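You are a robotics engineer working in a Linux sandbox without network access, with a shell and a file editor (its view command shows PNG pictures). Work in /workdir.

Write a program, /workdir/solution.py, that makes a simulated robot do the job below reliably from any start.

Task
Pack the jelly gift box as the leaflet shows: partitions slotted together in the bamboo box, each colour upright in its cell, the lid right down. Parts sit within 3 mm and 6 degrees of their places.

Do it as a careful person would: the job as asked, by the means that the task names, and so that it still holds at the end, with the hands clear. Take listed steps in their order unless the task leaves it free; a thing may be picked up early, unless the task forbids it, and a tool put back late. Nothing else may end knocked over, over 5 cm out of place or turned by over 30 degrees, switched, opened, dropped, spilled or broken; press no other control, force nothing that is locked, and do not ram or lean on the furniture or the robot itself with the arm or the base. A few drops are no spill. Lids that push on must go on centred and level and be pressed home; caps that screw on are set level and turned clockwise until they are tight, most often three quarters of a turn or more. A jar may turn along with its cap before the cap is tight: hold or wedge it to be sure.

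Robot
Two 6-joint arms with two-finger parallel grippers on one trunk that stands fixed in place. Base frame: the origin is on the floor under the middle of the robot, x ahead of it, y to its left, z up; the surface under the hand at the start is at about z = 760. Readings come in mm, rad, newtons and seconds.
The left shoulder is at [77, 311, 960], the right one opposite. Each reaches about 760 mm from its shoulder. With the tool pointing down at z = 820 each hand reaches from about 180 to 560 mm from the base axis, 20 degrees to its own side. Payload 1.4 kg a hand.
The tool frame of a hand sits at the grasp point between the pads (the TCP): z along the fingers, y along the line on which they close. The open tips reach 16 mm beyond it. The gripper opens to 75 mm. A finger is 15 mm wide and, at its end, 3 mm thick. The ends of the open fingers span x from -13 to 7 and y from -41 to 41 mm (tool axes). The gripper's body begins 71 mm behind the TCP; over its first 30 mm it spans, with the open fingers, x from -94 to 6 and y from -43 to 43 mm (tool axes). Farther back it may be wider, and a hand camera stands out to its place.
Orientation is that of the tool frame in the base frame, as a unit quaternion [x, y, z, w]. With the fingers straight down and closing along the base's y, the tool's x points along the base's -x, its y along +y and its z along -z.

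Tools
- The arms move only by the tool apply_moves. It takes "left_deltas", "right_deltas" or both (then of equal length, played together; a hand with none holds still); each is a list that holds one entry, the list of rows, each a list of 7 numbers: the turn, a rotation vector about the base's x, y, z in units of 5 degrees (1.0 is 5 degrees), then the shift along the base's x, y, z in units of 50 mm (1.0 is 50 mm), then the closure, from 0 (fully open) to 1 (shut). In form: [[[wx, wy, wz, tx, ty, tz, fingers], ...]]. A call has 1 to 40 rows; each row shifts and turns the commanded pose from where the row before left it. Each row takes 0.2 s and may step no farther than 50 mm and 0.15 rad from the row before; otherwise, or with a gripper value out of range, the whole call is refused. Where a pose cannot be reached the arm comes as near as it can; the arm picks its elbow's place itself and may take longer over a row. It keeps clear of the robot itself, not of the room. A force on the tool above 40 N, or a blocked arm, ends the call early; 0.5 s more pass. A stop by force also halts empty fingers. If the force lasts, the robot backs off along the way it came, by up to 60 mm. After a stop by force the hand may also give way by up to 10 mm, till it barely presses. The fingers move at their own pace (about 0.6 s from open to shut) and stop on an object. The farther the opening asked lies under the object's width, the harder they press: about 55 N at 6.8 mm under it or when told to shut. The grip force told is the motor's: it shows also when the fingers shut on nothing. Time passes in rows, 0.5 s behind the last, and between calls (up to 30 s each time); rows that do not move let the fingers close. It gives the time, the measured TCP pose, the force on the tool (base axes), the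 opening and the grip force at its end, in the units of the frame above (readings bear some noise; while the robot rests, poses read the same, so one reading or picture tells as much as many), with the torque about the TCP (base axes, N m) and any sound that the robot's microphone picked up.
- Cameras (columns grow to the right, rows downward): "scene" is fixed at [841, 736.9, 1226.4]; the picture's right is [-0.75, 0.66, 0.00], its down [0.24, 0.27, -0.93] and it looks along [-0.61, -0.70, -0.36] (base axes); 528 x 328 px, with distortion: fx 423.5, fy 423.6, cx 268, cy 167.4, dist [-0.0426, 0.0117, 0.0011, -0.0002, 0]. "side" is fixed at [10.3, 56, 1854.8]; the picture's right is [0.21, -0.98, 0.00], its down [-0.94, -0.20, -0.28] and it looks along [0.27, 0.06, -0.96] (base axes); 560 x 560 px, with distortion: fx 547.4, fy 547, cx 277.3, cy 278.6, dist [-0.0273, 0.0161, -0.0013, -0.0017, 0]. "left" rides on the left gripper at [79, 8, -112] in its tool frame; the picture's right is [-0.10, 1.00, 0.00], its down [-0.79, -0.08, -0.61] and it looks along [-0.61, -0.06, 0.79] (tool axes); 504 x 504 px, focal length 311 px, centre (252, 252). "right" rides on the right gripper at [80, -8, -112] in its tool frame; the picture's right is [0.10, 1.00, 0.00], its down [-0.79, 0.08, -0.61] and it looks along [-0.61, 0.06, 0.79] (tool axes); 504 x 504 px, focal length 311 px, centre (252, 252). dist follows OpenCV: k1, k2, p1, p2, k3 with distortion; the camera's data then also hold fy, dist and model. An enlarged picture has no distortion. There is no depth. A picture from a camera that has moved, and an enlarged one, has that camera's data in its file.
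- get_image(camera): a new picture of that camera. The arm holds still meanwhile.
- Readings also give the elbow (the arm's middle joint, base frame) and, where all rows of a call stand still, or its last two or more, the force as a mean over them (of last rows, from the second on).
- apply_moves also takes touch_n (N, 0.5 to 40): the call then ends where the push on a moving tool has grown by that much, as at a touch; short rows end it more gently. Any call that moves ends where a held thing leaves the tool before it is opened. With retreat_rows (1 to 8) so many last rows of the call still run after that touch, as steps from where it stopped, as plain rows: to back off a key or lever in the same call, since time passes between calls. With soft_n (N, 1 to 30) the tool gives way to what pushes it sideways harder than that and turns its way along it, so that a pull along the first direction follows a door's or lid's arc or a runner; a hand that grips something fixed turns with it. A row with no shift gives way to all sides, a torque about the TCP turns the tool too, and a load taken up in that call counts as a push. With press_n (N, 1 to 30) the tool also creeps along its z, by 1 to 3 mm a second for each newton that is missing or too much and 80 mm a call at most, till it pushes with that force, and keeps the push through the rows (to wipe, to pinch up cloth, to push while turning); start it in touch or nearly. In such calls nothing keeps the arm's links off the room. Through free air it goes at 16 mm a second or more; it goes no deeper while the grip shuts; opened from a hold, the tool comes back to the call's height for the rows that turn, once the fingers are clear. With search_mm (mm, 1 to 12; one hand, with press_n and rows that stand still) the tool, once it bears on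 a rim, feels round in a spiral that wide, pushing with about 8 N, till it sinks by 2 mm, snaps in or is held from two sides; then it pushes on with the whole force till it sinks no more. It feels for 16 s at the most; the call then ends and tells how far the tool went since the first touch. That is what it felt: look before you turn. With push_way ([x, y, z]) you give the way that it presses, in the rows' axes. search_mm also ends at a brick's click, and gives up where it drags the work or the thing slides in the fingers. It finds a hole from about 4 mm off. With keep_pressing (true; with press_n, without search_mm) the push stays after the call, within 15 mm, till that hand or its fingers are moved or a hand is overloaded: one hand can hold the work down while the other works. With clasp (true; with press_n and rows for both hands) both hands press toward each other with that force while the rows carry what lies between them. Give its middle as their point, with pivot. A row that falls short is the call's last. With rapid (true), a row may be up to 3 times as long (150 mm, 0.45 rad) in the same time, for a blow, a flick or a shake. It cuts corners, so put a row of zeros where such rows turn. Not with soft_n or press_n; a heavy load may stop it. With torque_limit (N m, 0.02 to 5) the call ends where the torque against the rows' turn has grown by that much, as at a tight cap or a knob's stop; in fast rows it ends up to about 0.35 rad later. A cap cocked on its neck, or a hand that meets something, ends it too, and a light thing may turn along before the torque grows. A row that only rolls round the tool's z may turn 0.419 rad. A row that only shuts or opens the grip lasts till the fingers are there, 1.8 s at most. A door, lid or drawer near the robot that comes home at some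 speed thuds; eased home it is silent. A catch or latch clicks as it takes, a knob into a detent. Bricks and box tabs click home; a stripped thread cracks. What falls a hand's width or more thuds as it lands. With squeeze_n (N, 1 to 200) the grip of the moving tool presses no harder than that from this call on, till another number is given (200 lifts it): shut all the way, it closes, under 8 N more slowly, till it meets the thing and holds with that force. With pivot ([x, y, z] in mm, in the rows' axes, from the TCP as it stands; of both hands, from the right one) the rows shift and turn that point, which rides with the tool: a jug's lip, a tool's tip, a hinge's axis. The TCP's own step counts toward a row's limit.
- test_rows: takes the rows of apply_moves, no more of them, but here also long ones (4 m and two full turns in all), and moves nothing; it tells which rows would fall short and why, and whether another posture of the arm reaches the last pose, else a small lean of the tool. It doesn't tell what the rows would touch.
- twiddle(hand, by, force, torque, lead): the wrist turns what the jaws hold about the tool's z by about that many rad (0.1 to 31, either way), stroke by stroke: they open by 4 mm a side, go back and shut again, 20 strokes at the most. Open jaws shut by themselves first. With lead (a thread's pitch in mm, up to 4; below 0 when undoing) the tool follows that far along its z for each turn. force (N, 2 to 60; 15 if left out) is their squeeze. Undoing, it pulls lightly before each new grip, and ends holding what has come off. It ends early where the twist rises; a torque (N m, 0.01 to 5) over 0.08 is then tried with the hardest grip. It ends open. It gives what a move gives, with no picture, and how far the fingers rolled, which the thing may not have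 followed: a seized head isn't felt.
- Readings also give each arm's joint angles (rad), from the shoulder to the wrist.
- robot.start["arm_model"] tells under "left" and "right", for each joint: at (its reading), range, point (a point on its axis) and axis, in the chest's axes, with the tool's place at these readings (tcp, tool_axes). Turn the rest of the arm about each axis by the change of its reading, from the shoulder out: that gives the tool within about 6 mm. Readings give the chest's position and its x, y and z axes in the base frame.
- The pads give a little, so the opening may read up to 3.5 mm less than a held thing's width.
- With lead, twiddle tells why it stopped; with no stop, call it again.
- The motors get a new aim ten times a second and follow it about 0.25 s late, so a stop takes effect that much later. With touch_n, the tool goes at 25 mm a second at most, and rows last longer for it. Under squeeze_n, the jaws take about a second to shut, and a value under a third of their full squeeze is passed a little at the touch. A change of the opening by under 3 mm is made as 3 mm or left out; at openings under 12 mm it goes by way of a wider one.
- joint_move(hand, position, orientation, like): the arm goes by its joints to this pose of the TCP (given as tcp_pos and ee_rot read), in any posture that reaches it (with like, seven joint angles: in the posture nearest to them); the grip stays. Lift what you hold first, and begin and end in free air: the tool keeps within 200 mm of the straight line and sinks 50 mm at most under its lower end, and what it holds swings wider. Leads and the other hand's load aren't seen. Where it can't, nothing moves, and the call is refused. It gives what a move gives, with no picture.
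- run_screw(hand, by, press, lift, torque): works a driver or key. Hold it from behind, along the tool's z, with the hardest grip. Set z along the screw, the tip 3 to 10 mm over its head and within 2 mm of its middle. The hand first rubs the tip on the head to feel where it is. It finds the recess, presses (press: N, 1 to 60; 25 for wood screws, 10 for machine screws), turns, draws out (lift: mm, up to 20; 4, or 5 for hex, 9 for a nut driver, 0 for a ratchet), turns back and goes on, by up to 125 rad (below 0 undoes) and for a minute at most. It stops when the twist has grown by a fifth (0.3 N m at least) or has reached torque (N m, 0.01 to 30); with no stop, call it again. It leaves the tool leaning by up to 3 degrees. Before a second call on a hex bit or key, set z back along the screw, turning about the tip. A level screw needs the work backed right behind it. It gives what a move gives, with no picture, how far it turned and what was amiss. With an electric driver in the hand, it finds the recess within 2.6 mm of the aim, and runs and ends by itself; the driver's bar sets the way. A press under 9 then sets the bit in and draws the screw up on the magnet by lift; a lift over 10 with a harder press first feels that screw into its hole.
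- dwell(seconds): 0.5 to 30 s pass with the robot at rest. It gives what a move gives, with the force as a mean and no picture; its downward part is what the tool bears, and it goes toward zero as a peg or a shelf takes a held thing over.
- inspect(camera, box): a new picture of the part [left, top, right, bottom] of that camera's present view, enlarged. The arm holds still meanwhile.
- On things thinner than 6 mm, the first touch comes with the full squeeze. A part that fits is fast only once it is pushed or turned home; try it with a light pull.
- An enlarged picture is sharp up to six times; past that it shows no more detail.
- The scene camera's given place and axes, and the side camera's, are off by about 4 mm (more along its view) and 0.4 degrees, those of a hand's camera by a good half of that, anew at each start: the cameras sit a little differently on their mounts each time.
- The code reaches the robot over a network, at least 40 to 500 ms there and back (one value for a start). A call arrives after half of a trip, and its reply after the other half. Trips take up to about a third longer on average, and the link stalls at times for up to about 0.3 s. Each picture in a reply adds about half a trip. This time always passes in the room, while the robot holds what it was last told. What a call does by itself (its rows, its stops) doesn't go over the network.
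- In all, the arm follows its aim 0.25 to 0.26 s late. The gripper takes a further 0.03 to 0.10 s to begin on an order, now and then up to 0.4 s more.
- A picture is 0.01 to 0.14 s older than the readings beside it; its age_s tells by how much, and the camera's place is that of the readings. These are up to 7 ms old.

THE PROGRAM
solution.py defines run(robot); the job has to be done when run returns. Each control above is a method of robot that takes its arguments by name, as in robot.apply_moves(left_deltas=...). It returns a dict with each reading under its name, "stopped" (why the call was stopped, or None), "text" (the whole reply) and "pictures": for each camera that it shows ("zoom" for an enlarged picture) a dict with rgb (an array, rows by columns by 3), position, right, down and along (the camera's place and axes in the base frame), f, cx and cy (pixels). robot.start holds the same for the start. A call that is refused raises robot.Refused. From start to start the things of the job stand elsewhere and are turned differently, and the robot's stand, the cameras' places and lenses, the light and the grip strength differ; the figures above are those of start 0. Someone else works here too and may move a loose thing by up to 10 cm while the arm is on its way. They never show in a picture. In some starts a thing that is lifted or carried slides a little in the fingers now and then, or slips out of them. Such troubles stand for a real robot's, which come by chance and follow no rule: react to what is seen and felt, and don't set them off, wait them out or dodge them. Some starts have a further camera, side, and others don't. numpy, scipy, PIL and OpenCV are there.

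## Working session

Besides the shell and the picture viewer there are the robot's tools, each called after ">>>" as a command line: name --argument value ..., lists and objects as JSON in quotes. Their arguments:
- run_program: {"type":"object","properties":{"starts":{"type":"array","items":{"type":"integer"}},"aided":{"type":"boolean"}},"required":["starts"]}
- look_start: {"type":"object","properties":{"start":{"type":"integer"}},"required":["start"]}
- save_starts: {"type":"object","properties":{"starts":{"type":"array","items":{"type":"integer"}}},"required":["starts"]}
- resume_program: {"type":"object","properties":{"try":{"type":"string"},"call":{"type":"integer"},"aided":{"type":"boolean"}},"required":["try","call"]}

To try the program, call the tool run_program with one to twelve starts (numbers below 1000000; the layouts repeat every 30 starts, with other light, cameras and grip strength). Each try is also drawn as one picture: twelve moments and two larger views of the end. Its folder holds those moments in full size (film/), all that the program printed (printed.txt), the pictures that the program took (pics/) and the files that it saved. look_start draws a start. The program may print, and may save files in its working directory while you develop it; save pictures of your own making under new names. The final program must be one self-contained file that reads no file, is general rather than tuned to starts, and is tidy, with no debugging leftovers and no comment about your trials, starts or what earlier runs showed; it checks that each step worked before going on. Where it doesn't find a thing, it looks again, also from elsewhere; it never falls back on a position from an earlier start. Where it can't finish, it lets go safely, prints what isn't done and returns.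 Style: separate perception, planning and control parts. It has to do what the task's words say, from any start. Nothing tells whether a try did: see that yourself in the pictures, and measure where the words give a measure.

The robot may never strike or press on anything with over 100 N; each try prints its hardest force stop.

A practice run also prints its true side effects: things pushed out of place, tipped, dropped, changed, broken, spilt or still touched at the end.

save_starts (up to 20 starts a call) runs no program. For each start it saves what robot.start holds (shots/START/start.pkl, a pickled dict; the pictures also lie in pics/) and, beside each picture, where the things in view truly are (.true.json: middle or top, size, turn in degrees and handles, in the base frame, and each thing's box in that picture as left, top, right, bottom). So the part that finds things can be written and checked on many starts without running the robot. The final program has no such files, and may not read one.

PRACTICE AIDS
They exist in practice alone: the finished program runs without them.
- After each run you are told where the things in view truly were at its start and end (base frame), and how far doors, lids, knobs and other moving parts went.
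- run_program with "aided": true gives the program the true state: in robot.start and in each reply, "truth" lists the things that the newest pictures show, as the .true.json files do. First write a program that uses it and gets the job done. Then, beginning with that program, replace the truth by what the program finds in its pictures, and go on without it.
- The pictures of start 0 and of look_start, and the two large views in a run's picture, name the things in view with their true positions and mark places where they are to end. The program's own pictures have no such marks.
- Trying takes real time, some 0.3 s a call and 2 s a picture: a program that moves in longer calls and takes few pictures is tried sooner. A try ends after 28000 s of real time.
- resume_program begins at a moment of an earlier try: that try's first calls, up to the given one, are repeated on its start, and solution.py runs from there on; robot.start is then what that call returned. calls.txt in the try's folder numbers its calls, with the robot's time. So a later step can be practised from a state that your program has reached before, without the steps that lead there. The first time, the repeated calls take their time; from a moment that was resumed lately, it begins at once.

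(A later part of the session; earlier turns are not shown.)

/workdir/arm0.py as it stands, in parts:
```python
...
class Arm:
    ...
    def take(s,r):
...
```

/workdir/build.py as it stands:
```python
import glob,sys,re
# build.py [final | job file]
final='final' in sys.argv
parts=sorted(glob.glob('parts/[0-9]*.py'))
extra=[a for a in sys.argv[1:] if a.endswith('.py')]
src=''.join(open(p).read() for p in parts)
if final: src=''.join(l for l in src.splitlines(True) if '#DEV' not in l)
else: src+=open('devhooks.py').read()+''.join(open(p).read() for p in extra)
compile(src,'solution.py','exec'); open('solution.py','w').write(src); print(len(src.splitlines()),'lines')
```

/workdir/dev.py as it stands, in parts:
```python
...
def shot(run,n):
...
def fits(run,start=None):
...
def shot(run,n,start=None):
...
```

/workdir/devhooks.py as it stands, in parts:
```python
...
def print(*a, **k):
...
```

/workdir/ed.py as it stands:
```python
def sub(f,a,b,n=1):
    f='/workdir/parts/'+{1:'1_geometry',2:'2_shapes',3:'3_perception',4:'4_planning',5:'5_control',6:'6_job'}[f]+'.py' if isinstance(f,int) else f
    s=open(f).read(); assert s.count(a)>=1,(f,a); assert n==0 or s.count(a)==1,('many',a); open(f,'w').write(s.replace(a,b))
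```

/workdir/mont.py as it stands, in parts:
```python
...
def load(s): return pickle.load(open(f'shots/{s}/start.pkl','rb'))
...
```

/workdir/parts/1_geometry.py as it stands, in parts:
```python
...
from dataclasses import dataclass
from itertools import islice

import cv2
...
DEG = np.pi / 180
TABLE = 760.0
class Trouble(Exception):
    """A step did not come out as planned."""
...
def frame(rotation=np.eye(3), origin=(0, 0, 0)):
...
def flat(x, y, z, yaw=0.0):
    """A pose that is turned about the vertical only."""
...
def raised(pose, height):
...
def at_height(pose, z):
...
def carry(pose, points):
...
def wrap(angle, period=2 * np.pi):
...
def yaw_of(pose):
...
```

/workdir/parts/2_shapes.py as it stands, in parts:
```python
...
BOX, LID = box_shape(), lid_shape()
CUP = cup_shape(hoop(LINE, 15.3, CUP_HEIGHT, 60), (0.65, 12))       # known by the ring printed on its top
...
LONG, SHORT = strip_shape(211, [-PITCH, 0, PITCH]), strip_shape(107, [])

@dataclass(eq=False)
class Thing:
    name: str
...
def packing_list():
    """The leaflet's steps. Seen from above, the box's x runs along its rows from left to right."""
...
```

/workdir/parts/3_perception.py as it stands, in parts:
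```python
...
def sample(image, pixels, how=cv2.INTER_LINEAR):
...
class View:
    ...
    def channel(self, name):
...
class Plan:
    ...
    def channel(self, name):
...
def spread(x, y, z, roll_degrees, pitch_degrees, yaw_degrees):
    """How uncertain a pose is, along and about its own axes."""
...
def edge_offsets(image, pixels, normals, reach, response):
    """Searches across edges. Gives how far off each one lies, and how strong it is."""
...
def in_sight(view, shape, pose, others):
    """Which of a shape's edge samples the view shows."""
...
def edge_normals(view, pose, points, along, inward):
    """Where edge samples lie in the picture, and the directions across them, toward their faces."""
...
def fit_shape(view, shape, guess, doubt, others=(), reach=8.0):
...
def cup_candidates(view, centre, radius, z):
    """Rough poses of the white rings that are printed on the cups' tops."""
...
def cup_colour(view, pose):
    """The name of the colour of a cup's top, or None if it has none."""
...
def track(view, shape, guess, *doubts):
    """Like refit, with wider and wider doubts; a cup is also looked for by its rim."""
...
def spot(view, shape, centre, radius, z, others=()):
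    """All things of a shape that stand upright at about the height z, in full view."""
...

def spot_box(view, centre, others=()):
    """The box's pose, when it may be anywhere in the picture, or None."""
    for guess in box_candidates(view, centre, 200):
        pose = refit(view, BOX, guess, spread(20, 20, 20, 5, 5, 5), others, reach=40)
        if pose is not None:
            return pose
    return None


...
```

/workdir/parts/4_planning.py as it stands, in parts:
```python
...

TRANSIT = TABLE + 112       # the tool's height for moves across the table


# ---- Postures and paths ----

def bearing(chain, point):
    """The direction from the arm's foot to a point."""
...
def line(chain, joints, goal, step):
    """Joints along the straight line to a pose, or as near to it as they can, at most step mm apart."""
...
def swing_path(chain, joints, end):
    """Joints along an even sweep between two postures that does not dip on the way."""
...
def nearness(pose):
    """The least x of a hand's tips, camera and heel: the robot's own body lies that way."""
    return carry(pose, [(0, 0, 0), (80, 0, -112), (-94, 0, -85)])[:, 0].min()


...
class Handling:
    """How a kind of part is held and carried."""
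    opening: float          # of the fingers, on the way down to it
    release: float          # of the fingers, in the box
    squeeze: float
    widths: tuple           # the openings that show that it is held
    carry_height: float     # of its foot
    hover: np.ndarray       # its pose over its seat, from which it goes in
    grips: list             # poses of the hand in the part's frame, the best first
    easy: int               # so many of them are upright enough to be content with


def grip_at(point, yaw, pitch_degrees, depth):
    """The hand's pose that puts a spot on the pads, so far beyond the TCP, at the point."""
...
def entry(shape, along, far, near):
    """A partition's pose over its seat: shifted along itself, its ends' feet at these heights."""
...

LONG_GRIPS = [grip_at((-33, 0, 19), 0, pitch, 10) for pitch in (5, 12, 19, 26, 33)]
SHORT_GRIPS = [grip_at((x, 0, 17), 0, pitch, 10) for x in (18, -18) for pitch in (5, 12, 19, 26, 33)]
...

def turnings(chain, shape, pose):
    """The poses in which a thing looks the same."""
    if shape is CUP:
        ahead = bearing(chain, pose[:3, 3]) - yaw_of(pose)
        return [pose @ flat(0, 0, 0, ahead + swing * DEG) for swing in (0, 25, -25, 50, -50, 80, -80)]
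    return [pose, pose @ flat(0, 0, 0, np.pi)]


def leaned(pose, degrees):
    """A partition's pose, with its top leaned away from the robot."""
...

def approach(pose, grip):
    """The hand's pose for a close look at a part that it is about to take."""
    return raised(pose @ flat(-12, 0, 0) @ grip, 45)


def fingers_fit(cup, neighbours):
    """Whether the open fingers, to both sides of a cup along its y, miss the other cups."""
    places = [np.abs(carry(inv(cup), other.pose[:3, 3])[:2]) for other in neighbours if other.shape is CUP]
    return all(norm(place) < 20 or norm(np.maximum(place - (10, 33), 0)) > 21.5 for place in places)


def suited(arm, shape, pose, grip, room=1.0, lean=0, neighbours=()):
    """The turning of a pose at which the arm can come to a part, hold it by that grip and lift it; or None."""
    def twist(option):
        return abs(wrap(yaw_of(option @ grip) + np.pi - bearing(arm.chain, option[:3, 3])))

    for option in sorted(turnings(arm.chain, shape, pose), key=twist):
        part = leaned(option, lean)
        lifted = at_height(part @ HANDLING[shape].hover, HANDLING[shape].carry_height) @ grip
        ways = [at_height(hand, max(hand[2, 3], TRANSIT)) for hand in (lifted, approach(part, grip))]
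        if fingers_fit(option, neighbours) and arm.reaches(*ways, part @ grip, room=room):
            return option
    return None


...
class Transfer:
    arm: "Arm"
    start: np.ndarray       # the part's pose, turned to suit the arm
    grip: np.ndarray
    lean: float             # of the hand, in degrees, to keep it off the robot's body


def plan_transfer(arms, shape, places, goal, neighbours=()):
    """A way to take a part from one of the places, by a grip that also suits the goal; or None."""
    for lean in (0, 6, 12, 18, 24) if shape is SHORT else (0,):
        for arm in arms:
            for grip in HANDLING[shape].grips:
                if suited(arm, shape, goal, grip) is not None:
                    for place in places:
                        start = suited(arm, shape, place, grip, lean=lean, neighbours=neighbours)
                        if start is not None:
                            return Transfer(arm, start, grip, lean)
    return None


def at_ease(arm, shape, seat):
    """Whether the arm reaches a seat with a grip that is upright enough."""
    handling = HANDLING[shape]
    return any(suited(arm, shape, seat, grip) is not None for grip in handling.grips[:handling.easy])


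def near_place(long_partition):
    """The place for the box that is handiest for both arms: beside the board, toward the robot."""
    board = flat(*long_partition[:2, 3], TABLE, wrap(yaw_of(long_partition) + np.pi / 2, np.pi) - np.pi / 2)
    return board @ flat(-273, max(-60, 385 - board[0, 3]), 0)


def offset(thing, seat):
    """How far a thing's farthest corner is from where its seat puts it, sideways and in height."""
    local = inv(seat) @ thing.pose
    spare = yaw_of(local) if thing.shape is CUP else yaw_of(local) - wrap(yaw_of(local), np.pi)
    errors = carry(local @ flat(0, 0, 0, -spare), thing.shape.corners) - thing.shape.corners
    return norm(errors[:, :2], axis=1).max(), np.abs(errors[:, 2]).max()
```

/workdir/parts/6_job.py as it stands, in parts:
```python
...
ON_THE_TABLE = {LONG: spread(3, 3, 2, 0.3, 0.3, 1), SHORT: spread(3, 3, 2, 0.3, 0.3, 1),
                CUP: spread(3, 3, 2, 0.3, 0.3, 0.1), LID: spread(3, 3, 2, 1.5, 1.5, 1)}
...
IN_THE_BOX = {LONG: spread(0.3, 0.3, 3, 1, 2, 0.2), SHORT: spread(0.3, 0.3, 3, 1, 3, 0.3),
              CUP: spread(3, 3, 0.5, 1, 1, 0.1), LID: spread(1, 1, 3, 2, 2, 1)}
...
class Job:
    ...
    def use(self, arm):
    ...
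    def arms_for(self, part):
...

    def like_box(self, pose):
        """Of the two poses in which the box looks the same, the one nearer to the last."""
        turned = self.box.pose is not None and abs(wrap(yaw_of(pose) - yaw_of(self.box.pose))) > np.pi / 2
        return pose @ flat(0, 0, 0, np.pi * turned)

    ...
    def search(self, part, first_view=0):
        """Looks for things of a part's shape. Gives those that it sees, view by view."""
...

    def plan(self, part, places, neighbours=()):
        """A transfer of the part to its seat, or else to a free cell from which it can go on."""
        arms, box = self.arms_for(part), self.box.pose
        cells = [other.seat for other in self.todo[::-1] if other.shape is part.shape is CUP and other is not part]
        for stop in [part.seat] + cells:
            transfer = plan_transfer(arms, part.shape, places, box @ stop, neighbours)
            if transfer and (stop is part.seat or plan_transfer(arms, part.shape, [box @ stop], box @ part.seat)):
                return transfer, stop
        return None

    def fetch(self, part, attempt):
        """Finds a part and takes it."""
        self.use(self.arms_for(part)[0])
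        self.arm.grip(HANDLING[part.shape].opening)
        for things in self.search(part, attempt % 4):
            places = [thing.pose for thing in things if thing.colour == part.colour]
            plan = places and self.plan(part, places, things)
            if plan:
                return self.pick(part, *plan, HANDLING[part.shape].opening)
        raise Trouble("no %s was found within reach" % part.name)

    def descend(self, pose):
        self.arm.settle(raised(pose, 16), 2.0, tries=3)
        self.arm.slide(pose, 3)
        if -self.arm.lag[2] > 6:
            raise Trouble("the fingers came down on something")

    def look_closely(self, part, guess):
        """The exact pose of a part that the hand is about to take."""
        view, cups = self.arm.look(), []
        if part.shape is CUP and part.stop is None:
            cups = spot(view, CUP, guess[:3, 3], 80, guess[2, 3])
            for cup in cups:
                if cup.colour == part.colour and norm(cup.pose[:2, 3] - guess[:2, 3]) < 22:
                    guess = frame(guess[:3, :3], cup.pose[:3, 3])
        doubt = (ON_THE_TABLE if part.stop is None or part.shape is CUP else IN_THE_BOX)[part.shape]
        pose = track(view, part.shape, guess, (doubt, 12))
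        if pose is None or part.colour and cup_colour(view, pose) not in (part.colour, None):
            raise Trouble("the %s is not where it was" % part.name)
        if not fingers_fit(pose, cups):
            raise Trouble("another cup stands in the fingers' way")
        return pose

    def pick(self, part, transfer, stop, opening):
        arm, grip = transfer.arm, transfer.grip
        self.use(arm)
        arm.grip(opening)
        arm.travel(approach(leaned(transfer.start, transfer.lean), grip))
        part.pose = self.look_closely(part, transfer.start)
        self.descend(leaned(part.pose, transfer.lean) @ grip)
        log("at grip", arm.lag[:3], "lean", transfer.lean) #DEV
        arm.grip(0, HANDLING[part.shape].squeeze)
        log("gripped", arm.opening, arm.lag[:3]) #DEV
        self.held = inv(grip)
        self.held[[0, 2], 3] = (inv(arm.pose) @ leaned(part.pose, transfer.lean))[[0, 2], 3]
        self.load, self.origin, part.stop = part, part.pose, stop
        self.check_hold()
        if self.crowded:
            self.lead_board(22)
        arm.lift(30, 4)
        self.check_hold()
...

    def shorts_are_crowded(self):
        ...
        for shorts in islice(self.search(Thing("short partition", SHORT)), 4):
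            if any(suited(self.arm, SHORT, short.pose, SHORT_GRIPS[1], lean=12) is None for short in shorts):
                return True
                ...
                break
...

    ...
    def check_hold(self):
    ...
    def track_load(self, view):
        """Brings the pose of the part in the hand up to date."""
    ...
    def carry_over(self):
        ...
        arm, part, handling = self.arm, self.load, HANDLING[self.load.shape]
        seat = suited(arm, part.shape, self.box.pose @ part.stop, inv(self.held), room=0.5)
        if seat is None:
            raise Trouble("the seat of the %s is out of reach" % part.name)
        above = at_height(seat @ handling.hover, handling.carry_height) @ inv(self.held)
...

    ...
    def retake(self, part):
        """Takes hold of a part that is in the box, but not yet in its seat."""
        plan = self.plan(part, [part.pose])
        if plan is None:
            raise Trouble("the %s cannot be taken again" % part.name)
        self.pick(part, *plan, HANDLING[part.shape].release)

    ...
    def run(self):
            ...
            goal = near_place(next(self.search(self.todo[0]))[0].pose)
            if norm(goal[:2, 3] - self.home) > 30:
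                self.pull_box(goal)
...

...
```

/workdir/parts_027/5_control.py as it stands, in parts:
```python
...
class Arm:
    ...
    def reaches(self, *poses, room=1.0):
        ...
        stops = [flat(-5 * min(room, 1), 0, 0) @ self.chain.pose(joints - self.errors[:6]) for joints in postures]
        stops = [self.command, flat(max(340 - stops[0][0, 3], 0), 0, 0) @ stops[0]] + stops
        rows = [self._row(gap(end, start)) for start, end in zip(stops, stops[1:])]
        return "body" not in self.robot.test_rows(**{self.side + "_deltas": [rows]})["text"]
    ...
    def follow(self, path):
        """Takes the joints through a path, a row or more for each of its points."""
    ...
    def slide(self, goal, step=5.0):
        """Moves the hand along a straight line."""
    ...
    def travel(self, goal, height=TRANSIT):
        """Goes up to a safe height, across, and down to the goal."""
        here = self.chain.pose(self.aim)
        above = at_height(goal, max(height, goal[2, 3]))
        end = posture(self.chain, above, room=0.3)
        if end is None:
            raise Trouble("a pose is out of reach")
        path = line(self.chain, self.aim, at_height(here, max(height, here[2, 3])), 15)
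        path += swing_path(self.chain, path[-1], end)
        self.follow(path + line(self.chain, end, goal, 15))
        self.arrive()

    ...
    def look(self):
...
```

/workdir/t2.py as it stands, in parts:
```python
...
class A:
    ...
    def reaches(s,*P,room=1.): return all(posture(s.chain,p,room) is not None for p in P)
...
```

View /workdir/v/a.png

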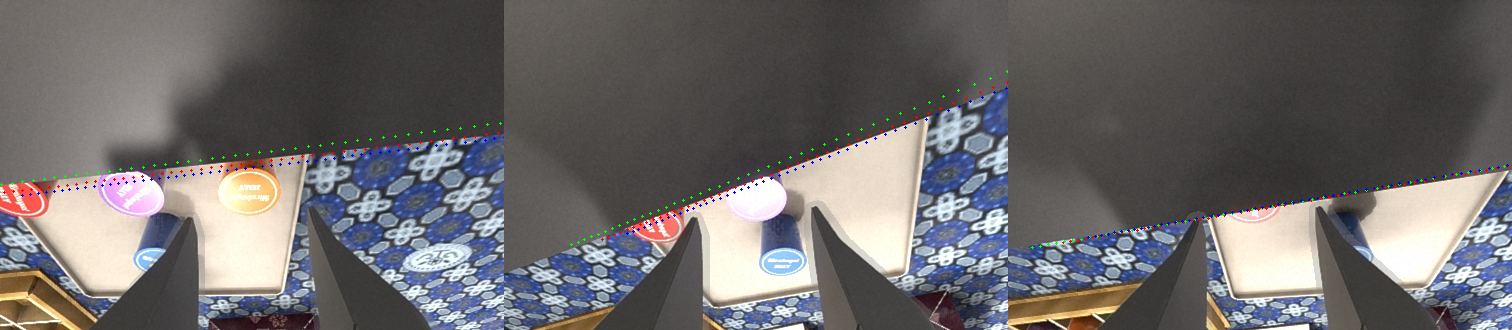

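```bash
cd /workdir && cat > t4.py <<'E'
from dev import *
v=shot(29,75,11); g=[f for f in fits(29,11) if f[0]==75][-1][3]
for dz in(-12,-8,-4,0,4,8,12):
    c=cup_candidates(v,g[:3,3],80,g[2,3]+dz)
    print(dz,[(f.pose[:3,3].round(),f.count) for f in [fit_shape(v,CUP,x,spread(4,4,3,.5,.5,.1),(),3) for x in c]])
# ring strength in the hand
out=[]
for run,S in [(29,s) for s in(2,10,11,14,16,18)]+[(27,s) for s in(1,4,7,9,12,13,19)]:
    R=[]
    for n,name,pose,guess,sup,cnt in fits(run,S):
        if name!='CUP' or sup<.5: continue
        v=shot(run,n,S)
        if not 30<v.d['opening']<36: continue
        seen=in_sight(v,CUP,pose,()); px,nm=edge_normals(v,pose,CUP.points[seen],CUP.along[seen],CUP.inward[seen])
        im=v.channel('white'); o,s=edge_offsets(im,px,nm,2.,ridge); base=np.median(sample(im,px[:,None]))
        R.append([np.degrees(np.arccos(-v.d['tool'][2,2])),sup,np.percentile(s,10),np.median(s),base,(np.abs(o)<.9).mean()])
    R=np.array(R); print(run,S,len(R),'worst',R[R[:,1].argmin()],'median',np.median(R,0))
E
python t4.py
```

```text
-12 []
-8 []
-4 []
0 [(array([446., 138., 762.]), np.int64(28))]
4 [(array([435., 130., 770.]), np.int64(60)), (array([369., 113., 771.]), np.int64(60)), (array([423., 202., 768.]), np.int64(39)), (array([379., 155., 771.]), np.int64(60)), (array([291., 104., 771.]), np.int64(50)), (array([287., 169., 767.]), np.int64(26))]
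8 [(array([434., 129., 771.]), np.int64(60)), (array([369., 113., 771.]), np.int64(60)), (array([378., 155., 772.]), np.int64(60)), (array([419., 196., 772.]), np.int64(52)), (array([287., 162., 773.]), np.int64(60)), (array([291., 104., 771.]), np.int64(51))]
12 [(array([368., 113., 772.]), np.int64(60)), (array([433., 129., 772.]), np.int64(60)), (array([378., 154., 773.]), np.int64(60)), (array([287., 161., 773.]), np.int64(60)), (array([417., 193., 774.]), np.int64(51)), (array([291., 104., 772.]), np.int64(51))]
29 2 64 worst [ 15.14   0.95  49.18  57.28 118.93   0.95] median [ 15.66   1.    39.59  54.9  118.63   1.  ]
29 10 38 worst [14.94  0.95 34.9  45.4  92.48  0.92] median [14.82  1.   43.   52.49 94.59  1.  ]
29 11 12 worst [15.02  1.   57.93 67.74 89.48  1.  ] median [ 14.11   1.    56.02  73.64 116.4    1.  ]
29 14 58 worst [14.53  0.68 20.74 25.52 74.05  0.65] median [15.01  1.   31.88 42.37 91.28  1.  ]
29 16 49 worst [27.15  0.53  7.98 14.14 66.9   0.55] median [21.36  0.97 14.17 20.08 81.75  0.97]
29 18 54 worst [14.55  0.69 17.18 22.69 57.5   0.69] median [14.56  1.   19.37 25.41 86.93  1.  ]
27 1 61 worst [ 16.08   0.68  40.58  54.46 136.11   0.68] median [15.33  1.   24.96 31.63 87.61  1.  ]
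27 4 63 worst [14.82  0.55 36.14 44.23 76.51  0.55] median [25.22  0.92 16.66 25.75 88.44  1.  ]
27 7 44 worst [15.16  1.   54.44 66.96 99.55  1.  ] median [14.98  1.   39.46 48.16 73.45  1.  ]
27 9 48 worst [31.29  0.95 24.47 32.16 74.04  0.95] median [25.04  1.   40.92 51.56 82.14  1.  ]
27 12 46 worst [ 15.29   1.    68.88  77.95 122.91   1.  ] median [ 14.8    1.    54.86  68.9  108.96   1.  ]
27 13 59 worst [ 15.9    0.65  44.87  54.06 103.57   0.65] median [ 15.2    1.    34.79  48.24 105.54   1.  ]
27 19 80 worst [ 14.77   0.57  54.29  70.87 110.29   0.57] median [ 14.89   1.    50.6   64.8  115.     1.  ]
```

```bash
cd /workdir && cat > p3.py <<'E'
from ed import sub
def block(n,a,b,new):
    f='parts/'+{3:'3_perception',4:'4_planning',5:'5_control',6:'6_job'}[n]+'.py'; s=open(f).read(); i=s.index(a); j=s.index(b,i); open(f,'w').write(s[:i]+new+s[j:])
sub(1,'from itertools import islice\n','from functools import cache\nfrom itertools import islice\n')
sub(4,'''TRANSIT = TABLE + 112       # the tool's height for moves across the table
''','''TRANSIT = TABLE + 112       # the tool's height for moves across the table
STAND_EDGE = 160            # the robot's stand reaches out to this x, at about that height
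CAMERA = (80, 0, -112)      # in the hand's frame
''')
sub(4,'''    return carry(pose, [(0, 0, 0), (80, 0, -112), (-94, 0, -85)])[:, 0].min()
''','''    return carry(pose, [(0, 0, 0), CAMERA, (-94, 0, -85)])[:, 0].min()


def outward(pose):
    """For a low pose close to the robot's body: the point farther out from which the way in is straight."""
    close = nearness(pose) < 230 and pose[2, 3] < TRANSIT + 40
    return flat(close * max(330 - pose[0, 3], 0), 0, 0) @ pose
''')
sub(4,'''    grips: list             # poses of the hand in the part's frame, the best first
    easy: int               # so many of them are upright enough to be content with
''','''    grips: list             # poses of the hand in the part's frame, the best first
    awkward_grips: list     # more of them, for when those do not reach
''')
block(4,'LONG_GRIPS =','def turnings','''def strip_grips(places, height, *pitches):
    return [grip_at((x, 0, height), 0, pitch, 10) for x in places for pitch in pitches]


def cup_grips(*pitches):
    return [grip_at((0, 0, 36), 0, pitch, 7) for pitch in pitches]


def bow_grips(yaw, *pitches):
    return [grip_at((0, 0, 58), yaw, pitch, 9) for pitch in pitches]


HANDLING = {
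    LONG: Handling(15, 15, 200, (1.2, 4.5), TABLE + 82, entry(LONG, -1.25, 27, 36),
                   strip_grips([-33], 19, 5, 12, 19), strip_grips([-33], 19, 26, 33)),
    SHORT: Handling(15, 15, 200, (1.2, 4.5), TABLE + 82, entry(SHORT, -1.25, 27, 36),
                    strip_grips([18, -18], 17, 5, 12, 19), strip_grips([18, -18], 17, 26, 33)),
    CUP: Handling(54, 46, 12, (27, 38), TABLE + 58, flat(0, 0, 6), cup_grips(15, 20, 8, 0), cup_grips(25, -10, 30)),
    LID: Handling(70, 70, 25, (14, 52), TABLE + 60, flat(0, 0, 30), bow_grips(np.pi / 2, 5, 10, 15, 20),
                  bow_grips(np.pi / 2, 25, 30, 35) + bow_grips(0, 5, 15, 25, 35)),
}
BOX_GRIPS = [grip_at((106, -25, 22), np.pi / 2, pitch, 10) for pitch in range(5, 41, 5)]


''')
sub(4,'''        ahead = bearing(chain, pose[:3, 3]) - yaw_of(pose)
        return [pose @ flat(0, 0, 0, ahead + swing * DEG) for swing in (0, 25, -25, 50, -50, 80, -80)]
''','''        yaws = np.r_[0, bearing(chain, pose[:3, 3]) + np.arange(-80, 81, 20) * DEG]
        return [pose @ flat(0, 0, 0, yaw - yaw_of(pose)) for yaw in yaws]
''')
block(4,'def approach','def fingers_fit','''def approach(pose, grip, back=12):
    """The hand's pose for a close look at a part that it is about to take, past the stand's edge."""
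    hand = raised(pose @ flat(-back, 0, 0) @ grip, 45)
    return flat(max(STAND_EDGE - carry(hand, CAMERA)[0], 0), 0, 0) @ hand


''')
block(4,'        lifted = at_height(part @','@dataclass\nclass Transfer','''        hand, look = part @ grip, approach(part, grip)
        lifted = at_height(part @ HANDLING[shape].hover, HANDLING[shape].carry_height) @ grip
        way = at_height(look, max(look[2, 3], TRANSIT)), raised(hand, 32), hand, lifted
        if fingers_fit(option, neighbours) and arm.reaches(*way, room=room):
            return option
    return None


''')
block(4,'    lean: float','def near_place','''    lean: float             # of the hand, in degrees, to keep it off the robot's body
    stop: np.ndarray        # where it goes, in the box's frame


def plan_transfer(arm, shape, grips, places, box, stops, room, neighbours=()):
    """A way to take a part from one of the places to the first of the stops that allows it; or None."""
    @cache
    def start_for(index, lean):
        starts = (suited(arm, shape, place, grips[index], 1.0, lean, neighbours) for place in places)
        return next((start for start in starts if start is not None), None)

    for stop in stops:
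        usable = cache(lambda index: suited(arm, shape, box @ stop, grips[index], room) is not None)
        for lean in (0, 6, 12, 18, 24) if shape is SHORT else (0,):
            for index, grip in enumerate(grips):
                if usable(index) and start_for(index, lean) is not None:
                    return Transfer(arm, start_for(index, lean), grip, lean, stop)
    return None


def plan_route(arms, part, places, box, free_cells=(), neighbours=()):
    """A transfer of a part to its seat, or else to a free cell from which it can go on; or None."""
    def stops(grips):
        yield part.seat
        for cell in free_cells:
            if any(plan_transfer(arm, part.shape, grips, [box @ cell], box, [part.seat], EASE) for arm in arms):
                yield cell

    handling = HANDLING[part.shape]
    for grips, room in ((handling.grips, EASE), (handling.grips + handling.awkward_grips, 1.0)):
        for arm in arms:
            transfer = plan_transfer(arm, part.shape, grips, places, box, stops(grips), room, neighbours)
            if transfer:
                return transfer
    return None


def at_ease(arm, shape, seat):
    return any(suited(arm, shape, seat, grip, EASE) is not None for grip in HANDLING[shape].grips)


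''')
sub(4,'''CAMERA = (80''','''EASE = 1.6                  # the room to the joints' limits, in tenths of a radian, that allows for slips
CAMERA = (80''')
sub(5,'''        stops = [self.command, flat(max(340 - stops[0][0, 3], 0), 0, 0) @ stops[0]] + stops
''','''        stops = [self.command, outward(stops[0])] + stops + [outward(stops[-1])]
''')
sub(5,'''        above = at_height(goal, max(height, goal[2, 3]))
''','''        here, above = (at_height(pose, max(height, pose[2, 3])) for pose in (here, goal))
''')
sub(5,'''        path = line(self.chain, self.aim, at_height(here, max(height, here[2, 3])), 15)
        path += swing_path(self.chain, path[-1], end)
        self.follow(path + line(self.chain, end, goal, 15))
''','''        path = line(self.chain, self.aim, here, 15)
        path += line(self.chain, path[-1], outward(here), 25)
        way_in = line(self.chain, end, outward(above), 25)[::-1] + [end]
        path += swing_path(self.chain, path[-1], way_in[0]) + way_in[1:]
        self.follow(path + line(self.chain, end, goal, 15))
''')
block(6,'    def plan(self','    def descend','''    def fetch(self, part, attempt):
        """Finds a part and takes it."""
        self.use(self.arms_for(part)[0])
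        self.arm.grip(HANDLING[part.shape].opening)
        for things in self.search(part, attempt % 4):
            places = [thing.pose for thing in things if thing.colour == part.colour]
            transfer = places and plan_route(self.arms_for(part), part, places, self.box.pose, self.free_cells(part), things)
            if transfer:
                return self.pick(part, transfer, HANDLING[part.shape].opening)
        raise Trouble("no %s was found within reach" % part.name)

''')
block(6,'    def look_closely','        self.descend(leaned','''    def look_closely(self, part, transfer):
        """The exact pose of a part that the hand is about to take."""
        doubt = (ON_THE_TABLE if part.stop is None or part.shape is CUP else IN_THE_BOX)[part.shape]
        start = leaned(transfer.start, transfer.lean)
        self.arm.travel(approach(start, transfer.grip))
        for back in (-20, None):
            view, guess, cups = self.arm.look(), transfer.start, []
            if part.shape is CUP:
                guess, cups = nearest_cup(view, guess, part.colour)
            pose = track(view, part.shape, guess, (doubt, 12))
            if pose is not None and (part.colour is None or cup_colour(view, pose) in (part.colour, None)):
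                if part.stop is None and not fingers_fit(pose, cups):
                    raise Trouble("another cup stands in the fingers' way")
                return pose
            if back:
                self.arm.slide(raised(approach(start, transfer.grip, back), 15), 10)
        raise Trouble("the %s is not where it was" % part.name)

    def pick(self, part, transfer, opening):
        arm, grip = transfer.arm, transfer.grip
        self.use(arm)
        arm.grip(opening)
        part.pose = self.look_closely(part, transfer)
''')
sub(6,'self.load, self.origin, part.stop = part, part.pose, stop','self.load, self.origin, part.stop = part, part.pose, transfer.stop')
sub(6,'''        self.check_hold()
        self.track_load(arm.look())
''','''        self.check_hold()
''')
sub(6,'short.pose, SHORT_GRIPS[1], lean=12)','short.pose, HANDLING[SHORT].grips[1], lean=12)')
sub(6,'''        plan = self.plan(part, [part.pose])
        if plan is None:
            raise Trouble("the %s cannot be taken again" % part.name)
        self.pick(part, *plan, HANDLING[part.shape].release)''','''        transfer = plan_route(self.arms_for(part), part, [part.pose], self.box.pose)
        if transfer is None:
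            raise Trouble("the %s cannot be taken again" % part.name)
        self.pick(part, transfer, HANDLING[part.shape].release)''')
sub(6,'''        seat = suited(arm, part.shape, self.box.pose @ part.stop, inv(self.held), room=0.5)
        if seat is None:
''','''        for part.stop in [part.stop] + self.free_cells(part):
            seat = suited(arm, part.shape, self.box.pose @ part.stop, inv(self.held), room=0.35)
            if seat is not None:
                break
        else:
''')
sub(6,'''    def like_box(self, pose):''','''    def free_cells(self, part):
        """Where a cup may stand for a while, when it has to change hands."""
        return [other.seat for other in self.todo[::-1] if other.shape is part.shape is CUP and other is not part]

    def like_box(self, pose):''')
sub(6,'self.home) > 30','self.home) > 45')
sub(3,'''def spot_box(''','''def nearest_cup(view, guess, colour):
    """A guess at a cup's pose, moved onto a cup of that colour close by if one shows; and all cups around."""
    for height in (0, 7, -7):
        cups = spot(view, CUP, guess[:3, 3], 80, guess[2, 3] + height)
        for cup in cups:
            if cup.colour == colour and norm(cup.pose[:2, 3] - guess[:2, 3]) < 22:
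                return frame(guess[:3, :3], cup.pose[:3, 3]), cups
    return guess, []


def spot_box(''')
E
python p3.py && python build.py && cat > t5.py <<'E'
from t2 import *
for S in range(20):
    st=pickle.load(open(f'shots/{S}/start.pkl','rb')); L,R=A(st,'left'),A(st,'right'); T=things(S)
    g=lambda n:[flat(*t['centre'][:2],t['foot_top_z'][0],t['yaw']*DEG) for t in T if t['name']==n]
    box=g('bamboo box')[0]; box=flat(*box[:3,3],wrap(yaw_of(box)+np.pi/2,np.pi)-np.pi/2); near=near_place(g('long partition')[0]); cups=g('jelly cup')
    PL=packing_list(); arms=lambda p:[L,R] if p.shape is CUP else [R,L]
    handy=all(at_ease(arms(p)[0],p.shape,box@p.seat) for p in PL); pull=not handy and norm(near[:2,3]-box[:2,3])>45
    if pull: box=near
    o=[]; t0=time.time()
    for i,p in enumerate(PL):
        places={LONG:g('long partition'),SHORT:g('short partition'),LID:g('clear lid'),CUP:cups[(i-4)%8:][:1]}[p.shape]
        tr=plan_route(arms(p),p,places,box,[q.seat for q in PL[:i:-1] if q.shape is p.shape is CUP])
        o.append('none' if tr is None else tr.arm.side[0]+'%d'%round(np.degrees(np.arccos(-tr.grip[2,2])))+('' if tr.stop is p.seat else '*'))
    print(S,'pull' if pull else '    ',box[:2,3].round(),' '.join(o),'%.1fs'%(time.time()-t0))
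E
python t5.py
```

```text
1548 lines
0      [400.   0.] r5 r19 r12 r5 l15 l15 l15 l15 l15 l15 l15 l15 r5 0.5s
1      [406. -47.] r5 r12 r5 r5 l15* l20 l20 l15 l15 l15 l15 l15 r5 2.1s
2      [ 394. -111.] r5 r5 r5 r5 l15* l15* l15* l20 l20 l15 l15 l15 r5 6.0s
3 pull [385.   7.] r5 r19 r5 r5 l15 l15 l15 l15 l15 l15 l15 l15 r5 0.6s
4 pull [385. -47.] r5 r5 r5 r5 l15* l15 l15 l15 l15 l15 l15 l15 r5 2.1s
5 pull [395. -96.] r5 r5 r5 r5 l15* l15* l15* l15 l15 l15 l15 l20 r35 6.7s
6 pull [422.  50.] r12 r33 r12 r12 l15 l15 l15 l15 l15 l15 l15 l15 r20 5.3s
7 pull [385.   3.] r5 r19 r5 r5 l15 l15 l15 l15 l15 l15 l15 l15 r10 0.7s
8 pull [385.  53.] r5 r19 r12 r5 l15 l15 l15 l15 l15 l15 l15 l15 r10 0.8s
9 pull [385. -47.] r5 r5 r5 r5 l15* l15 l15 l15 l15 l15 l15 l15 r5 2.3s
10 pull [390.   4.] r5 r19 r5 r5 l15 l15 l15 l15 l15 l15 l15 l15 r10 0.6s
11 pull [ 375. -148.] r5 r5 r5 r5 l15* l15* l15* l15* l20 l15 l15 l15 r5 6.4s
12 pull [385.   9.] r5 r19 r5 r5 l15 l15 l15 l15 l15 l15 l15 l15 r25 1.2s
13      [391. -77.] r5 r5 r5 r5 l15* l20 l20 l15 l15 l15 l15 l15 r5 2.4s
14 pull [385. -97.] r5 r5 r5 r5 l15* l15* l15* l15 l15 l15 l15 l15 r10 4.5s
15 pull [385.  68.] r5 r33 r19 r5 l15 l15 l15 l15 l15 l15 l15 l15 r25 4.8s
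16 pull [ 404. -137.] r5 r5 r5 r5 l15* l15* l15* l15* l15* l15 l15 l15 r5 7.5s
17 pull [385.  53.] r5 r19 r12 r5 l15 l15 l15 l15 l15 l15 l15 l15 r10 0.8s
18 pull [412.  52.] r5 r33 r19 r12 l15 l15 l15 l15 l15 l15 l15 l15 r20 4.1s
19      [397.   0.] r5 r19 r5 r5 l15 l15 l15 l15 l15 l15 l15 l15 r5 0.6s
```

```bash
cd /workdir && python - <<'E'
from ed import sub
sub(4,'strip_grips([18, -18], 17, 26, 33))','strip_grips([18, -18], 17, 26) + strip_grips([18, -18], 17, 33))')
E
python build.py
```

```text
1548 lines
```

>>> run_program --starts '[2,11,16,15,17,35]' --aided true

```text
start 2: the program ran to its end; ended at 237 s after 95 calls; force stops 0; side effects: none; picture: runs/031_start2/film.png
truly, at the start (base frame, mm): bamboo box middle [394.0, -111.0, 773.0], turned -90.0 degrees; jelly cup middle [227.0, 219.0, 783.0], turned -97.0 degrees; jelly cup middle [219.0, 153.0, 783.0], turned -57.0 degrees; jelly cup middle [211.0, 86.0, 783.0], turned -17.0 degrees; jelly cup middle [293.0, 212.0, 783.0], turned 23.0 degrees; jelly cup middle [278.0, 79.0, 783.0], turned 103.0 degrees; jelly cup middle [360.0, 204.0, 783.0], turned 143.0 degrees; jelly cup middle [352.0, 137.0, 783.0], turned -177.0 degrees; jelly cup middle [344.0, 71.0, 783.0], turned -137.0 degrees; long partition middle [278.0, -370.0, 777.0], turned -90.0 degrees; short partition middle [176.0, -370.0, 777.0], turned -90.0 degrees; short partition middle [210.0, -370.0, 777.0], turned -90.0 degrees; short partition middle [244.0, -370.0, 777.0], turned -90.0 degrees; clear lid middle [383.0, -370.0, 799.0], turned -90.0 degrees; blue jelly cup middle [285.0, 145.0, 783.0], turned 63.0 degrees; partition board middle [305.0, -370.0, 767.0], turned -90.0 degrees
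truly, at the end (base frame, mm): bamboo box middle [394.0, -111.0, 773.0], turned -90.0 degrees; jelly cup middle [227.0, 219.0, 783.0], turned -97.0 degrees; jelly cup middle [219.0, 153.0, 783.0], turned -57.0 degrees; jelly cup middle [211.0, 86.0, 783.0], turned -17.0 degrees; jelly cup middle [293.0, 212.0, 783.0], turned 23.0 degrees; jelly cup middle [278.0, 79.0, 783.0], turned 103.0 degrees; jelly cup middle [360.0, 204.0, 783.0], turned 143.0 degrees; jelly cup middle [352.0, 137.0, 783.0], turned -177.0 degrees; jelly cup middle [344.0, 71.0, 783.0], turned -137.0 degrees; long partition middle [278.0, -370.0, 777.0], turned -90.0 degrees; short partition middle [176.0, -370.0, 777.0], turned -90.0 degrees; short partition middle [210.0, -370.0, 777.0], turned -90.0 degrees; short partition middle [244.0, -370.0, 777.0], turned -90.0 degrees; clear lid middle [351.0, -389.0, 799.0], turned -91.0 degrees; partition board middle [305.0, -370.0, 767.0], turned -90.0 degrees; jelly box leaflet middle [574.0, -102.0, 893.0], turned -89.0 degrees
Stopped: the looks at the box do not agree

start 11: the program ran to its end; ended at 1119 s after 566 calls; force stops 0; side effects: none; picture: runs/031_start11/film.png
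truly, at the start (base frame, mm): bamboo box middle [439.0, -150.0, 773.0], turned -88.0 degrees; jelly cup middle [292.0, 160.0, 783.0], turned -75.0 degrees; jelly cup middle [297.0, 103.0, 783.0], turned 80.0 degrees; jelly cup middle [326.0, 31.0, 783.0], turned 5.0 degrees; jelly cup middle [356.0, 166.0, 783.0], turned -179.0 degrees; jelly cup middle [391.0, 48.0, 783.0], turned 125.0 degrees; jelly cup middle [422.0, 194.0, 783.0], turned 165.0 degrees; jelly cup middle [439.0, 129.0, 783.0], turned -155.0 degrees; jelly cup middle [456.0, 64.0, 783.0], turned -115.0 degrees; long partition middle [382.0, -421.0, 777.0], turned -88.0 degrees; short partition middle [280.0, -424.0, 777.0], turned -88.0 degrees; short partition middle [314.0, -423.0, 777.0], turned -88.0 degrees; short partition middle [348.0, -422.0, 777.0], turned -88.0 degrees; clear lid middle [487.0, -417.0, 799.0], turned -88.0 degrees; blue jelly cup middle [374.0, 112.0, 783.0], turned 85.0 degrees; jelly tray middle [374.0, 112.0, 766.0], turned -75.0 degrees
truly, at the end (base frame, mm): bamboo box middle [395.0, -153.0, 773.0], turned -88.0 degrees; jelly cup middle [419.0, -126.0, 784.0], turned -106.0 degrees; jelly cup middle [419.0, -74.0, 784.0], turned 75.0 degrees; jelly cup middle [421.0, -230.0, 784.0], turned -26.0 degrees; jelly cup middle [421.0, -178.0, 784.0], turned 137.0 degrees; jelly cup middle [369.0, -179.0, 784.0], turned 97.0 degrees; jelly cup middle [366.0, -74.0, 784.0], turned 130.0 degrees; jelly cup middle [368.0, -127.0, 784.0], turned 175.0 degrees; jelly cup middle [371.0, -230.0, 784.0], turned -159.0 degrees; long partition middle [395.0, -153.0, 776.0], turned 91.0 degrees; short partition middle [396.0, -205.0, 776.0], turned 1.0 degrees; short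 partition middle [395.0, -153.0, 776.0], turned 2.0 degrees; short partition middle [394.0, -101.0, 776.0], turned 2.0 degrees; clear lid middle [395.0, -154.0, 798.0], turned -88.0 degrees; partition board middle [411.0, -420.0, 767.0], turned -88.0 degrees; blue jelly cup middle [374.0, 112.0, 783.0], turned 85.0 degrees

start 16: the program ran to its end; ended at 1143 s after 565 calls; force stops 0; side effects: none; picture: runs/031_start16/film.png
truly, at the start (base frame, mm): bamboo box middle [450.0, -150.0, 773.0], turned -90.0 degrees; jelly cup middle [320.0, 181.0, 783.0], turned -99.0 degrees; jelly cup middle [310.0, 115.0, 783.0], turned -59.0 degrees; jelly cup middle [300.0, 31.0, 783.0], turned 124.0 degrees; jelly cup middle [386.0, 171.0, 783.0], turned 21.0 degrees; jelly cup middle [366.0, 39.0, 783.0], turned 101.0 degrees; jelly cup middle [452.0, 161.0, 783.0], turned 141.0 degrees; jelly cup middle [442.0, 95.0, 783.0], turned -179.0 degrees; jelly cup middle [432.0, 29.0, 783.0], turned -139.0 degrees; long partition middle [378.0, -409.0, 777.0], turned -94.0 degrees; short partition middle [276.0, -402.0, 777.0], turned -94.0 degrees; short partition middle [310.0, -404.0, 777.0], turned -94.0 degrees; short partition middle [344.0, -407.0, 777.0], turned -94.0 degrees; clear lid middle [483.0, -415.0, 799.0], turned -94.0 degrees; blue jelly cup middle [376.0, 105.0, 783.0], turned 61.0 degrees; jelly tray middle [376.0, 105.0, 766.0], turned -99.0 degrees
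truly, at the end (base frame, mm): bamboo box middle [401.0, -142.0, 773.0], turned -94.0 degrees; jelly cup middle [428.0, -117.0, 784.0], turned -134.0 degrees; jelly cup middle [432.0, -67.0, 784.0], turned -67.0 degrees; jelly cup middle [422.0, -222.0, 784.0], turned 99.0 degrees; jelly cup middle [427.0, -170.0, 784.0], turned -23.0 degrees; jelly cup middle [373.0, -166.0, 784.0], turned 80.0 degrees; jelly cup middle [380.0, -62.0, 784.0], turned 113.0 degrees; jelly cup middle [376.0, -114.0, 784.0], turned 157.0 degrees; jelly cup middle [371.0, -217.0, 784.0], turned -173.0 degrees; long partition middle [402.0, -142.0, 776.0], turned 86.0 degrees; short partition middle [398.0, -193.0, 776.0], turned -4.0 degrees; short partition middle [402.0, -141.0, 776.0], turned -4.0 degrees; short partition middle [405.0, -90.0, 776.0], turned -4.0 degrees; clear lid middle [401.0, -141.0, 798.0], turned -94.0 degrees; partition board middle [407.0, -411.0, 767.0], turned -93.0 degrees; blue jelly cup middle [376.0, 105.0, 783.0], turned 61.0 degrees

start 15: the program crashed; ended at 1232 s after 543 calls; force stops 0; side effects: none; picture: runs/031_start15/film.png
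truly, at the start (base frame, mm): bamboo box middle [511.0, 67.0, 773.0], turned -86.0 degrees; jelly cup middle [390.0, 408.0, 783.0], turned -83.0 degrees; jelly cup middle [363.0, 349.0, 783.0], turned -125.0 degrees; jelly cup middle [362.0, 291.0, 783.0], turned -28.0 degrees; jelly cup middle [452.0, 393.0, 783.0], turned 162.0 degrees; jelly cup middle [426.0, 271.0, 783.0], turned 92.0 degrees; jelly cup middle [512.0, 375.0, 783.0], turned -179.0 degrees; jelly cup middle [510.0, 315.0, 783.0], turned 172.0 degrees; jelly cup middle [490.0, 251.0, 783.0], turned -148.0 degrees; long partition middle [424.0, -205.0, 777.0], turned -90.0 degrees; short partition middle [322.0, -204.0, 777.0], turned -90.0 degrees; short partition middle [356.0, -204.0, 777.0], turned -90.0 degrees; short partition middle [390.0, -205.0, 777.0], turned -90.0 degrees; clear lid middle [583.0, -254.0, 799.0], turned -7.0 degrees; blue jelly cup middle [446.0, 335.0, 783.0], turned 52.0 degrees; jelly tray middle [446.0, 335.0, 766.0], turned -108.0 degrees
truly, at the end (base frame, mm): bamboo box middle [385.0, 66.0, 773.0], turned -90.0 degrees; jelly cup middle [360.0, 41.0, 784.0], turned -144.0 degrees; jelly cup middle [411.0, 145.0, 784.0], turned -160.0 degrees; jelly cup middle [359.0, 145.0, 784.0], turned -56.0 degrees; jelly cup middle [359.0, 92.0, 784.0], turned 111.0 degrees; jelly cup middle [411.0, 92.0, 784.0], turned 66.0 degrees; jelly cup middle [412.0, -12.0, 784.0], turned 127.0 degrees; jelly cup middle [411.0, 40.0, 784.0], turned 131.0 degrees; jelly cup middle [359.0, -12.0, 784.0], turned 170.0 degrees; long partition middle [385.0, 66.0, 776.0], turned -90.0 degrees; short partition middle [385.0, 13.0, 776.0], turned 180.0 degrees; short partition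 middle [386.0, 65.0, 776.0], turned 180.0 degrees; short partition middle [386.0, 117.0, 776.0], turned 180.0 degrees; clear lid middle [574.0, -251.0, 799.0], turned -4.0 degrees; partition board middle [449.0, -205.0, 767.0], turned -90.0 degrees; blue jelly cup middle [446.0, 335.0, 783.0], turned 52.0 degrees
33, -0.038, 0.0, 1.941, 1.107, 1.477, -0.565]
left_elbow: [69.1, 303.0, 1224.1]
right_tcp_pos: [577.5, -252.0, 885.5]
right_ee_rot: [0.073, 0.976, -0.031, 0.203]
right_contact_force: [-5.7, -0.7, -1.2]
right_moment: [-0.04, -0.06, 0.04]
right_gripper_width: 0.0
right_finger_force: 32.6
right_joint angles: [0.115, 0.834, 0.0, 1.031, 0.885, 1.705, 0.239]
right_elbow: [274.0, -275.1, 1137.2]
right joints allow a turn about the tool's z of: [1.745, -2.269]
chest position: [0.2, 0.2, 960.0]
chest axes: [[1.0, 0.0, 0.0], [0.0, 1.0, 0.0], [0.0, 0.0, 1.0]]
stopped in row 4 (right hand): the held thing left the tool; the commanded pose is now the measured one
Trying again: the right arm stopped: stopped in row 4 (right hand): the held thing left the tool; the commanded pose is now the measured one
Traceback (most recent call last):
  File "solution.py", line 1486, in pack
    self.set_in(attempt)
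    ~~~~~~~~~~~^^^^^^^^^
  File "solution.py", line 1437, in set_in
    seat = self.carry_over()
  File "solution.py", line 1371, in carry_over
    arm.travel(back, back[2, 3])
    ~~~~~~~~~~^^^^^^^^^^^^^^^^^^
  File "solution.py", line 1070, in travel
    self.follow(path + line(self.chain, end, goal, 15))
    ~~~~~~~~~~~^^^^^^^^^^^^^^^^^^^^^^^^^^^^^^^^^^^^^^^^
  File "solution.py", line 1032, in follow
    self._play(rows)
    ~~~~~~~~~~^^^^^^
  File "solution.py", line 1018, in _play
    raise Trouble("the %s arm stopped: %s" % (self.side, reply["stopped"]))
<run_path>.Trouble: the right arm stopped: stopped in row 4 (right hand): the held thing left the tool; the commanded pose is now the measured one

During handling of the above exception, another exception occurred:

Traceback (most recent call last):
  File "solution.py", line 1519, in run
    job.run()
    ~~~~~~~^^
  File "solution.py", line 1509, in run
    self.pack(part)
    ~~~~~~~~~^^^^^^
  File "solution.py", line 1492, in pack
    self.back_off()
    ~~~~~~~~~~~~~^^
  File "solution.py", line 1473, in back_off
    self.check_hold()
    ~~~~~~~~~~~~~~~^^
  File "solution.py", line 1341, in check_hold
    part, self.load, self.load.stop = self.load, None, None
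                     ^^^^^^^^^^^^^^
AttributeError: 'NoneType' object has no attribute 'stop' and no __dict__ for setting new attributes

start 17: the program ran to its end; ended at 941 s after 456 calls; force stops 0; side effects: none; picture: runs/031_start17/film.png
truly, at the start (base frame, mm): bamboo box middle [507.0, 42.0, 773.0], turned -95.0 degrees; jelly cup middle [376.0, 368.0, 783.0], turned -88.0 degrees; jelly cup middle [361.0, 298.0, 783.0], turned -66.0 degrees; jelly cup middle [380.0, 234.0, 783.0], turned -8.0 degrees; jelly cup middle [443.0, 370.0, 783.0], turned 32.0 degrees; jelly cup middle [447.0, 236.0, 783.0], turned 112.0 degrees; jelly cup middle [510.0, 372.0, 783.0], turned 152.0 degrees; jelly cup middle [512.0, 305.0, 783.0], turned -168.0 degrees; jelly cup middle [510.0, 222.0, 783.0], turned -48.0 degrees; long partition middle [428.0, -220.0, 777.0], turned -90.0 degrees; short partition middle [326.0, -220.0, 777.0], turned -90.0 degrees; short partition middle [360.0, -220.0, 777.0], turned -90.0 degrees; short partition middle [394.0, -220.0, 777.0], turned -90.0 degrees; clear lid middle [533.0, -220.0, 799.0], turned -90.0 degrees; blue jelly cup middle [445.0, 303.0, 783.0], turned 72.0 degrees; partition board middle [455.0, -220.0, 767.0], turned -90.0 degrees
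truly, at the end (base frame, mm): bamboo box middle [387.0, 51.0, 773.0], turned -91.0 degrees; jelly cup middle [360.0, 26.0, 784.0], turned -145.0 degrees; jelly cup middle [413.0, 129.0, 784.0], turned -94.0 degrees; jelly cup middle [411.0, -26.0, 784.0], turned -40.0 degrees; jelly cup middle [361.0, 77.0, 784.0], turned -17.0 degrees; jelly cup middle [413.0, 78.0, 784.0], turned 88.0 degrees; jelly cup middle [361.0, 130.0, 784.0], turned 112.0 degrees; jelly cup middle [413.0, 26.0, 784.0], turned 151.0 degrees; jelly cup middle [360.0, -25.0, 784.0], turned -86.0 degrees; long partition middle [387.0, 51.0, 776.0], turned -91.0 degrees; short partition middle [386.0, -1.0, 776.0], turned 179.0 degrees; short partition middle [388.0, 51.0, 776.0], turned 179.0 degrees; short partition middle [388.0, 103.0, 776.0], turned 180.0 degrees; clear lid middle [388.0, 52.0, 798.0], turned -91.0 degrees; blue jelly cup middle [445.0, 303.0, 783.0], turned 72.0 degrees; jelly tray middle [445.0, 303.0, 766.0], turned -88.0 degrees
Trying again: the short partition is not seen in the hand
Trying again: the lid is not where it was

start 35: the program ran to its end; ended at 1336 s after 503 calls; force stops 0; side effects: none; picture: runs/031_start35/film.png
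truly, at the start (base frame, mm): bamboo box middle [549.0, -105.0, 773.0], turned -99.0 degrees; jelly cup middle [437.0, 212.0, 783.0], turned -79.0 degrees; jelly cup middle [417.0, 153.0, 783.0], turned -47.0 degrees; jelly cup middle [420.0, 86.0, 783.0], turned -7.0 degrees; jelly cup middle [490.0, 242.0, 783.0], turned -168.0 degrees; jelly cup middle [487.0, 90.0, 783.0], turned 113.0 degrees; jelly cup middle [547.0, 227.0, 783.0], turned 153.0 degrees; jelly cup middle [568.0, 166.0, 783.0], turned 46.0 degrees; jelly cup middle [554.0, 93.0, 783.0], turned -127.0 degrees; long partition middle [460.0, -368.0, 777.0], turned -89.0 degrees; short partition middle [358.0, -369.0, 777.0], turned -89.0 degrees; short partition middle [392.0, -369.0, 777.0], turned -89.0 degrees; short partition middle [426.0, -368.0, 777.0], turned -89.0 degrees; clear lid middle [612.0, -426.0, 799.0], turned -174.0 degrees; partition board middle [487.0, -367.0, 767.0], turned -89.0 degrees; blue jelly cup middle [484.0, 157.0, 783.0], turned 73.0 degrees
truly, at the end (base frame, mm): bamboo box middle [396.0, -100.0, 773.0], turned -89.0 degrees; jelly cup middle [421.0, -72.0, 784.0], turned -112.0 degrees; jelly cup middle [371.0, -178.0, 784.0], turned -85.0 degrees; jelly cup middle [422.0, -177.0, 784.0], turned -46.0 degrees; jelly cup middle [421.0, -126.0, 784.0], turned 138.0 degrees; jelly cup middle [370.0, -125.0, 784.0], turned 85.0 degrees; jelly cup middle [368.0, -22.0, 784.0], turned 116.0 degrees; jelly cup middle [370.0, -72.0, 784.0], turned 11.0 degrees; jelly cup middle [420.0, -21.0, 784.0], turned -146.0 degrees; long partition middle [396.0, -100.0, 776.0], turned 90.0 degrees; short partition middle [396.0, -152.0, 776.0], turned 1.0 degrees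; short partition middle [396.0, -48.0, 776.0], turned 1.0 degrees; short partition middle [396.0, -100.0, 776.0], turned 1.0 degrees; clear lid middle [397.0, -100.0, 798.0], turned -89.0 degrees; partition board middle [488.0, -367.0, 767.0], turned -89.0 degrees; blue jelly cup middle [484.0, 157.0, 783.0], turned 73.0 degrees
Trying again: the purple cup is not where it was
```

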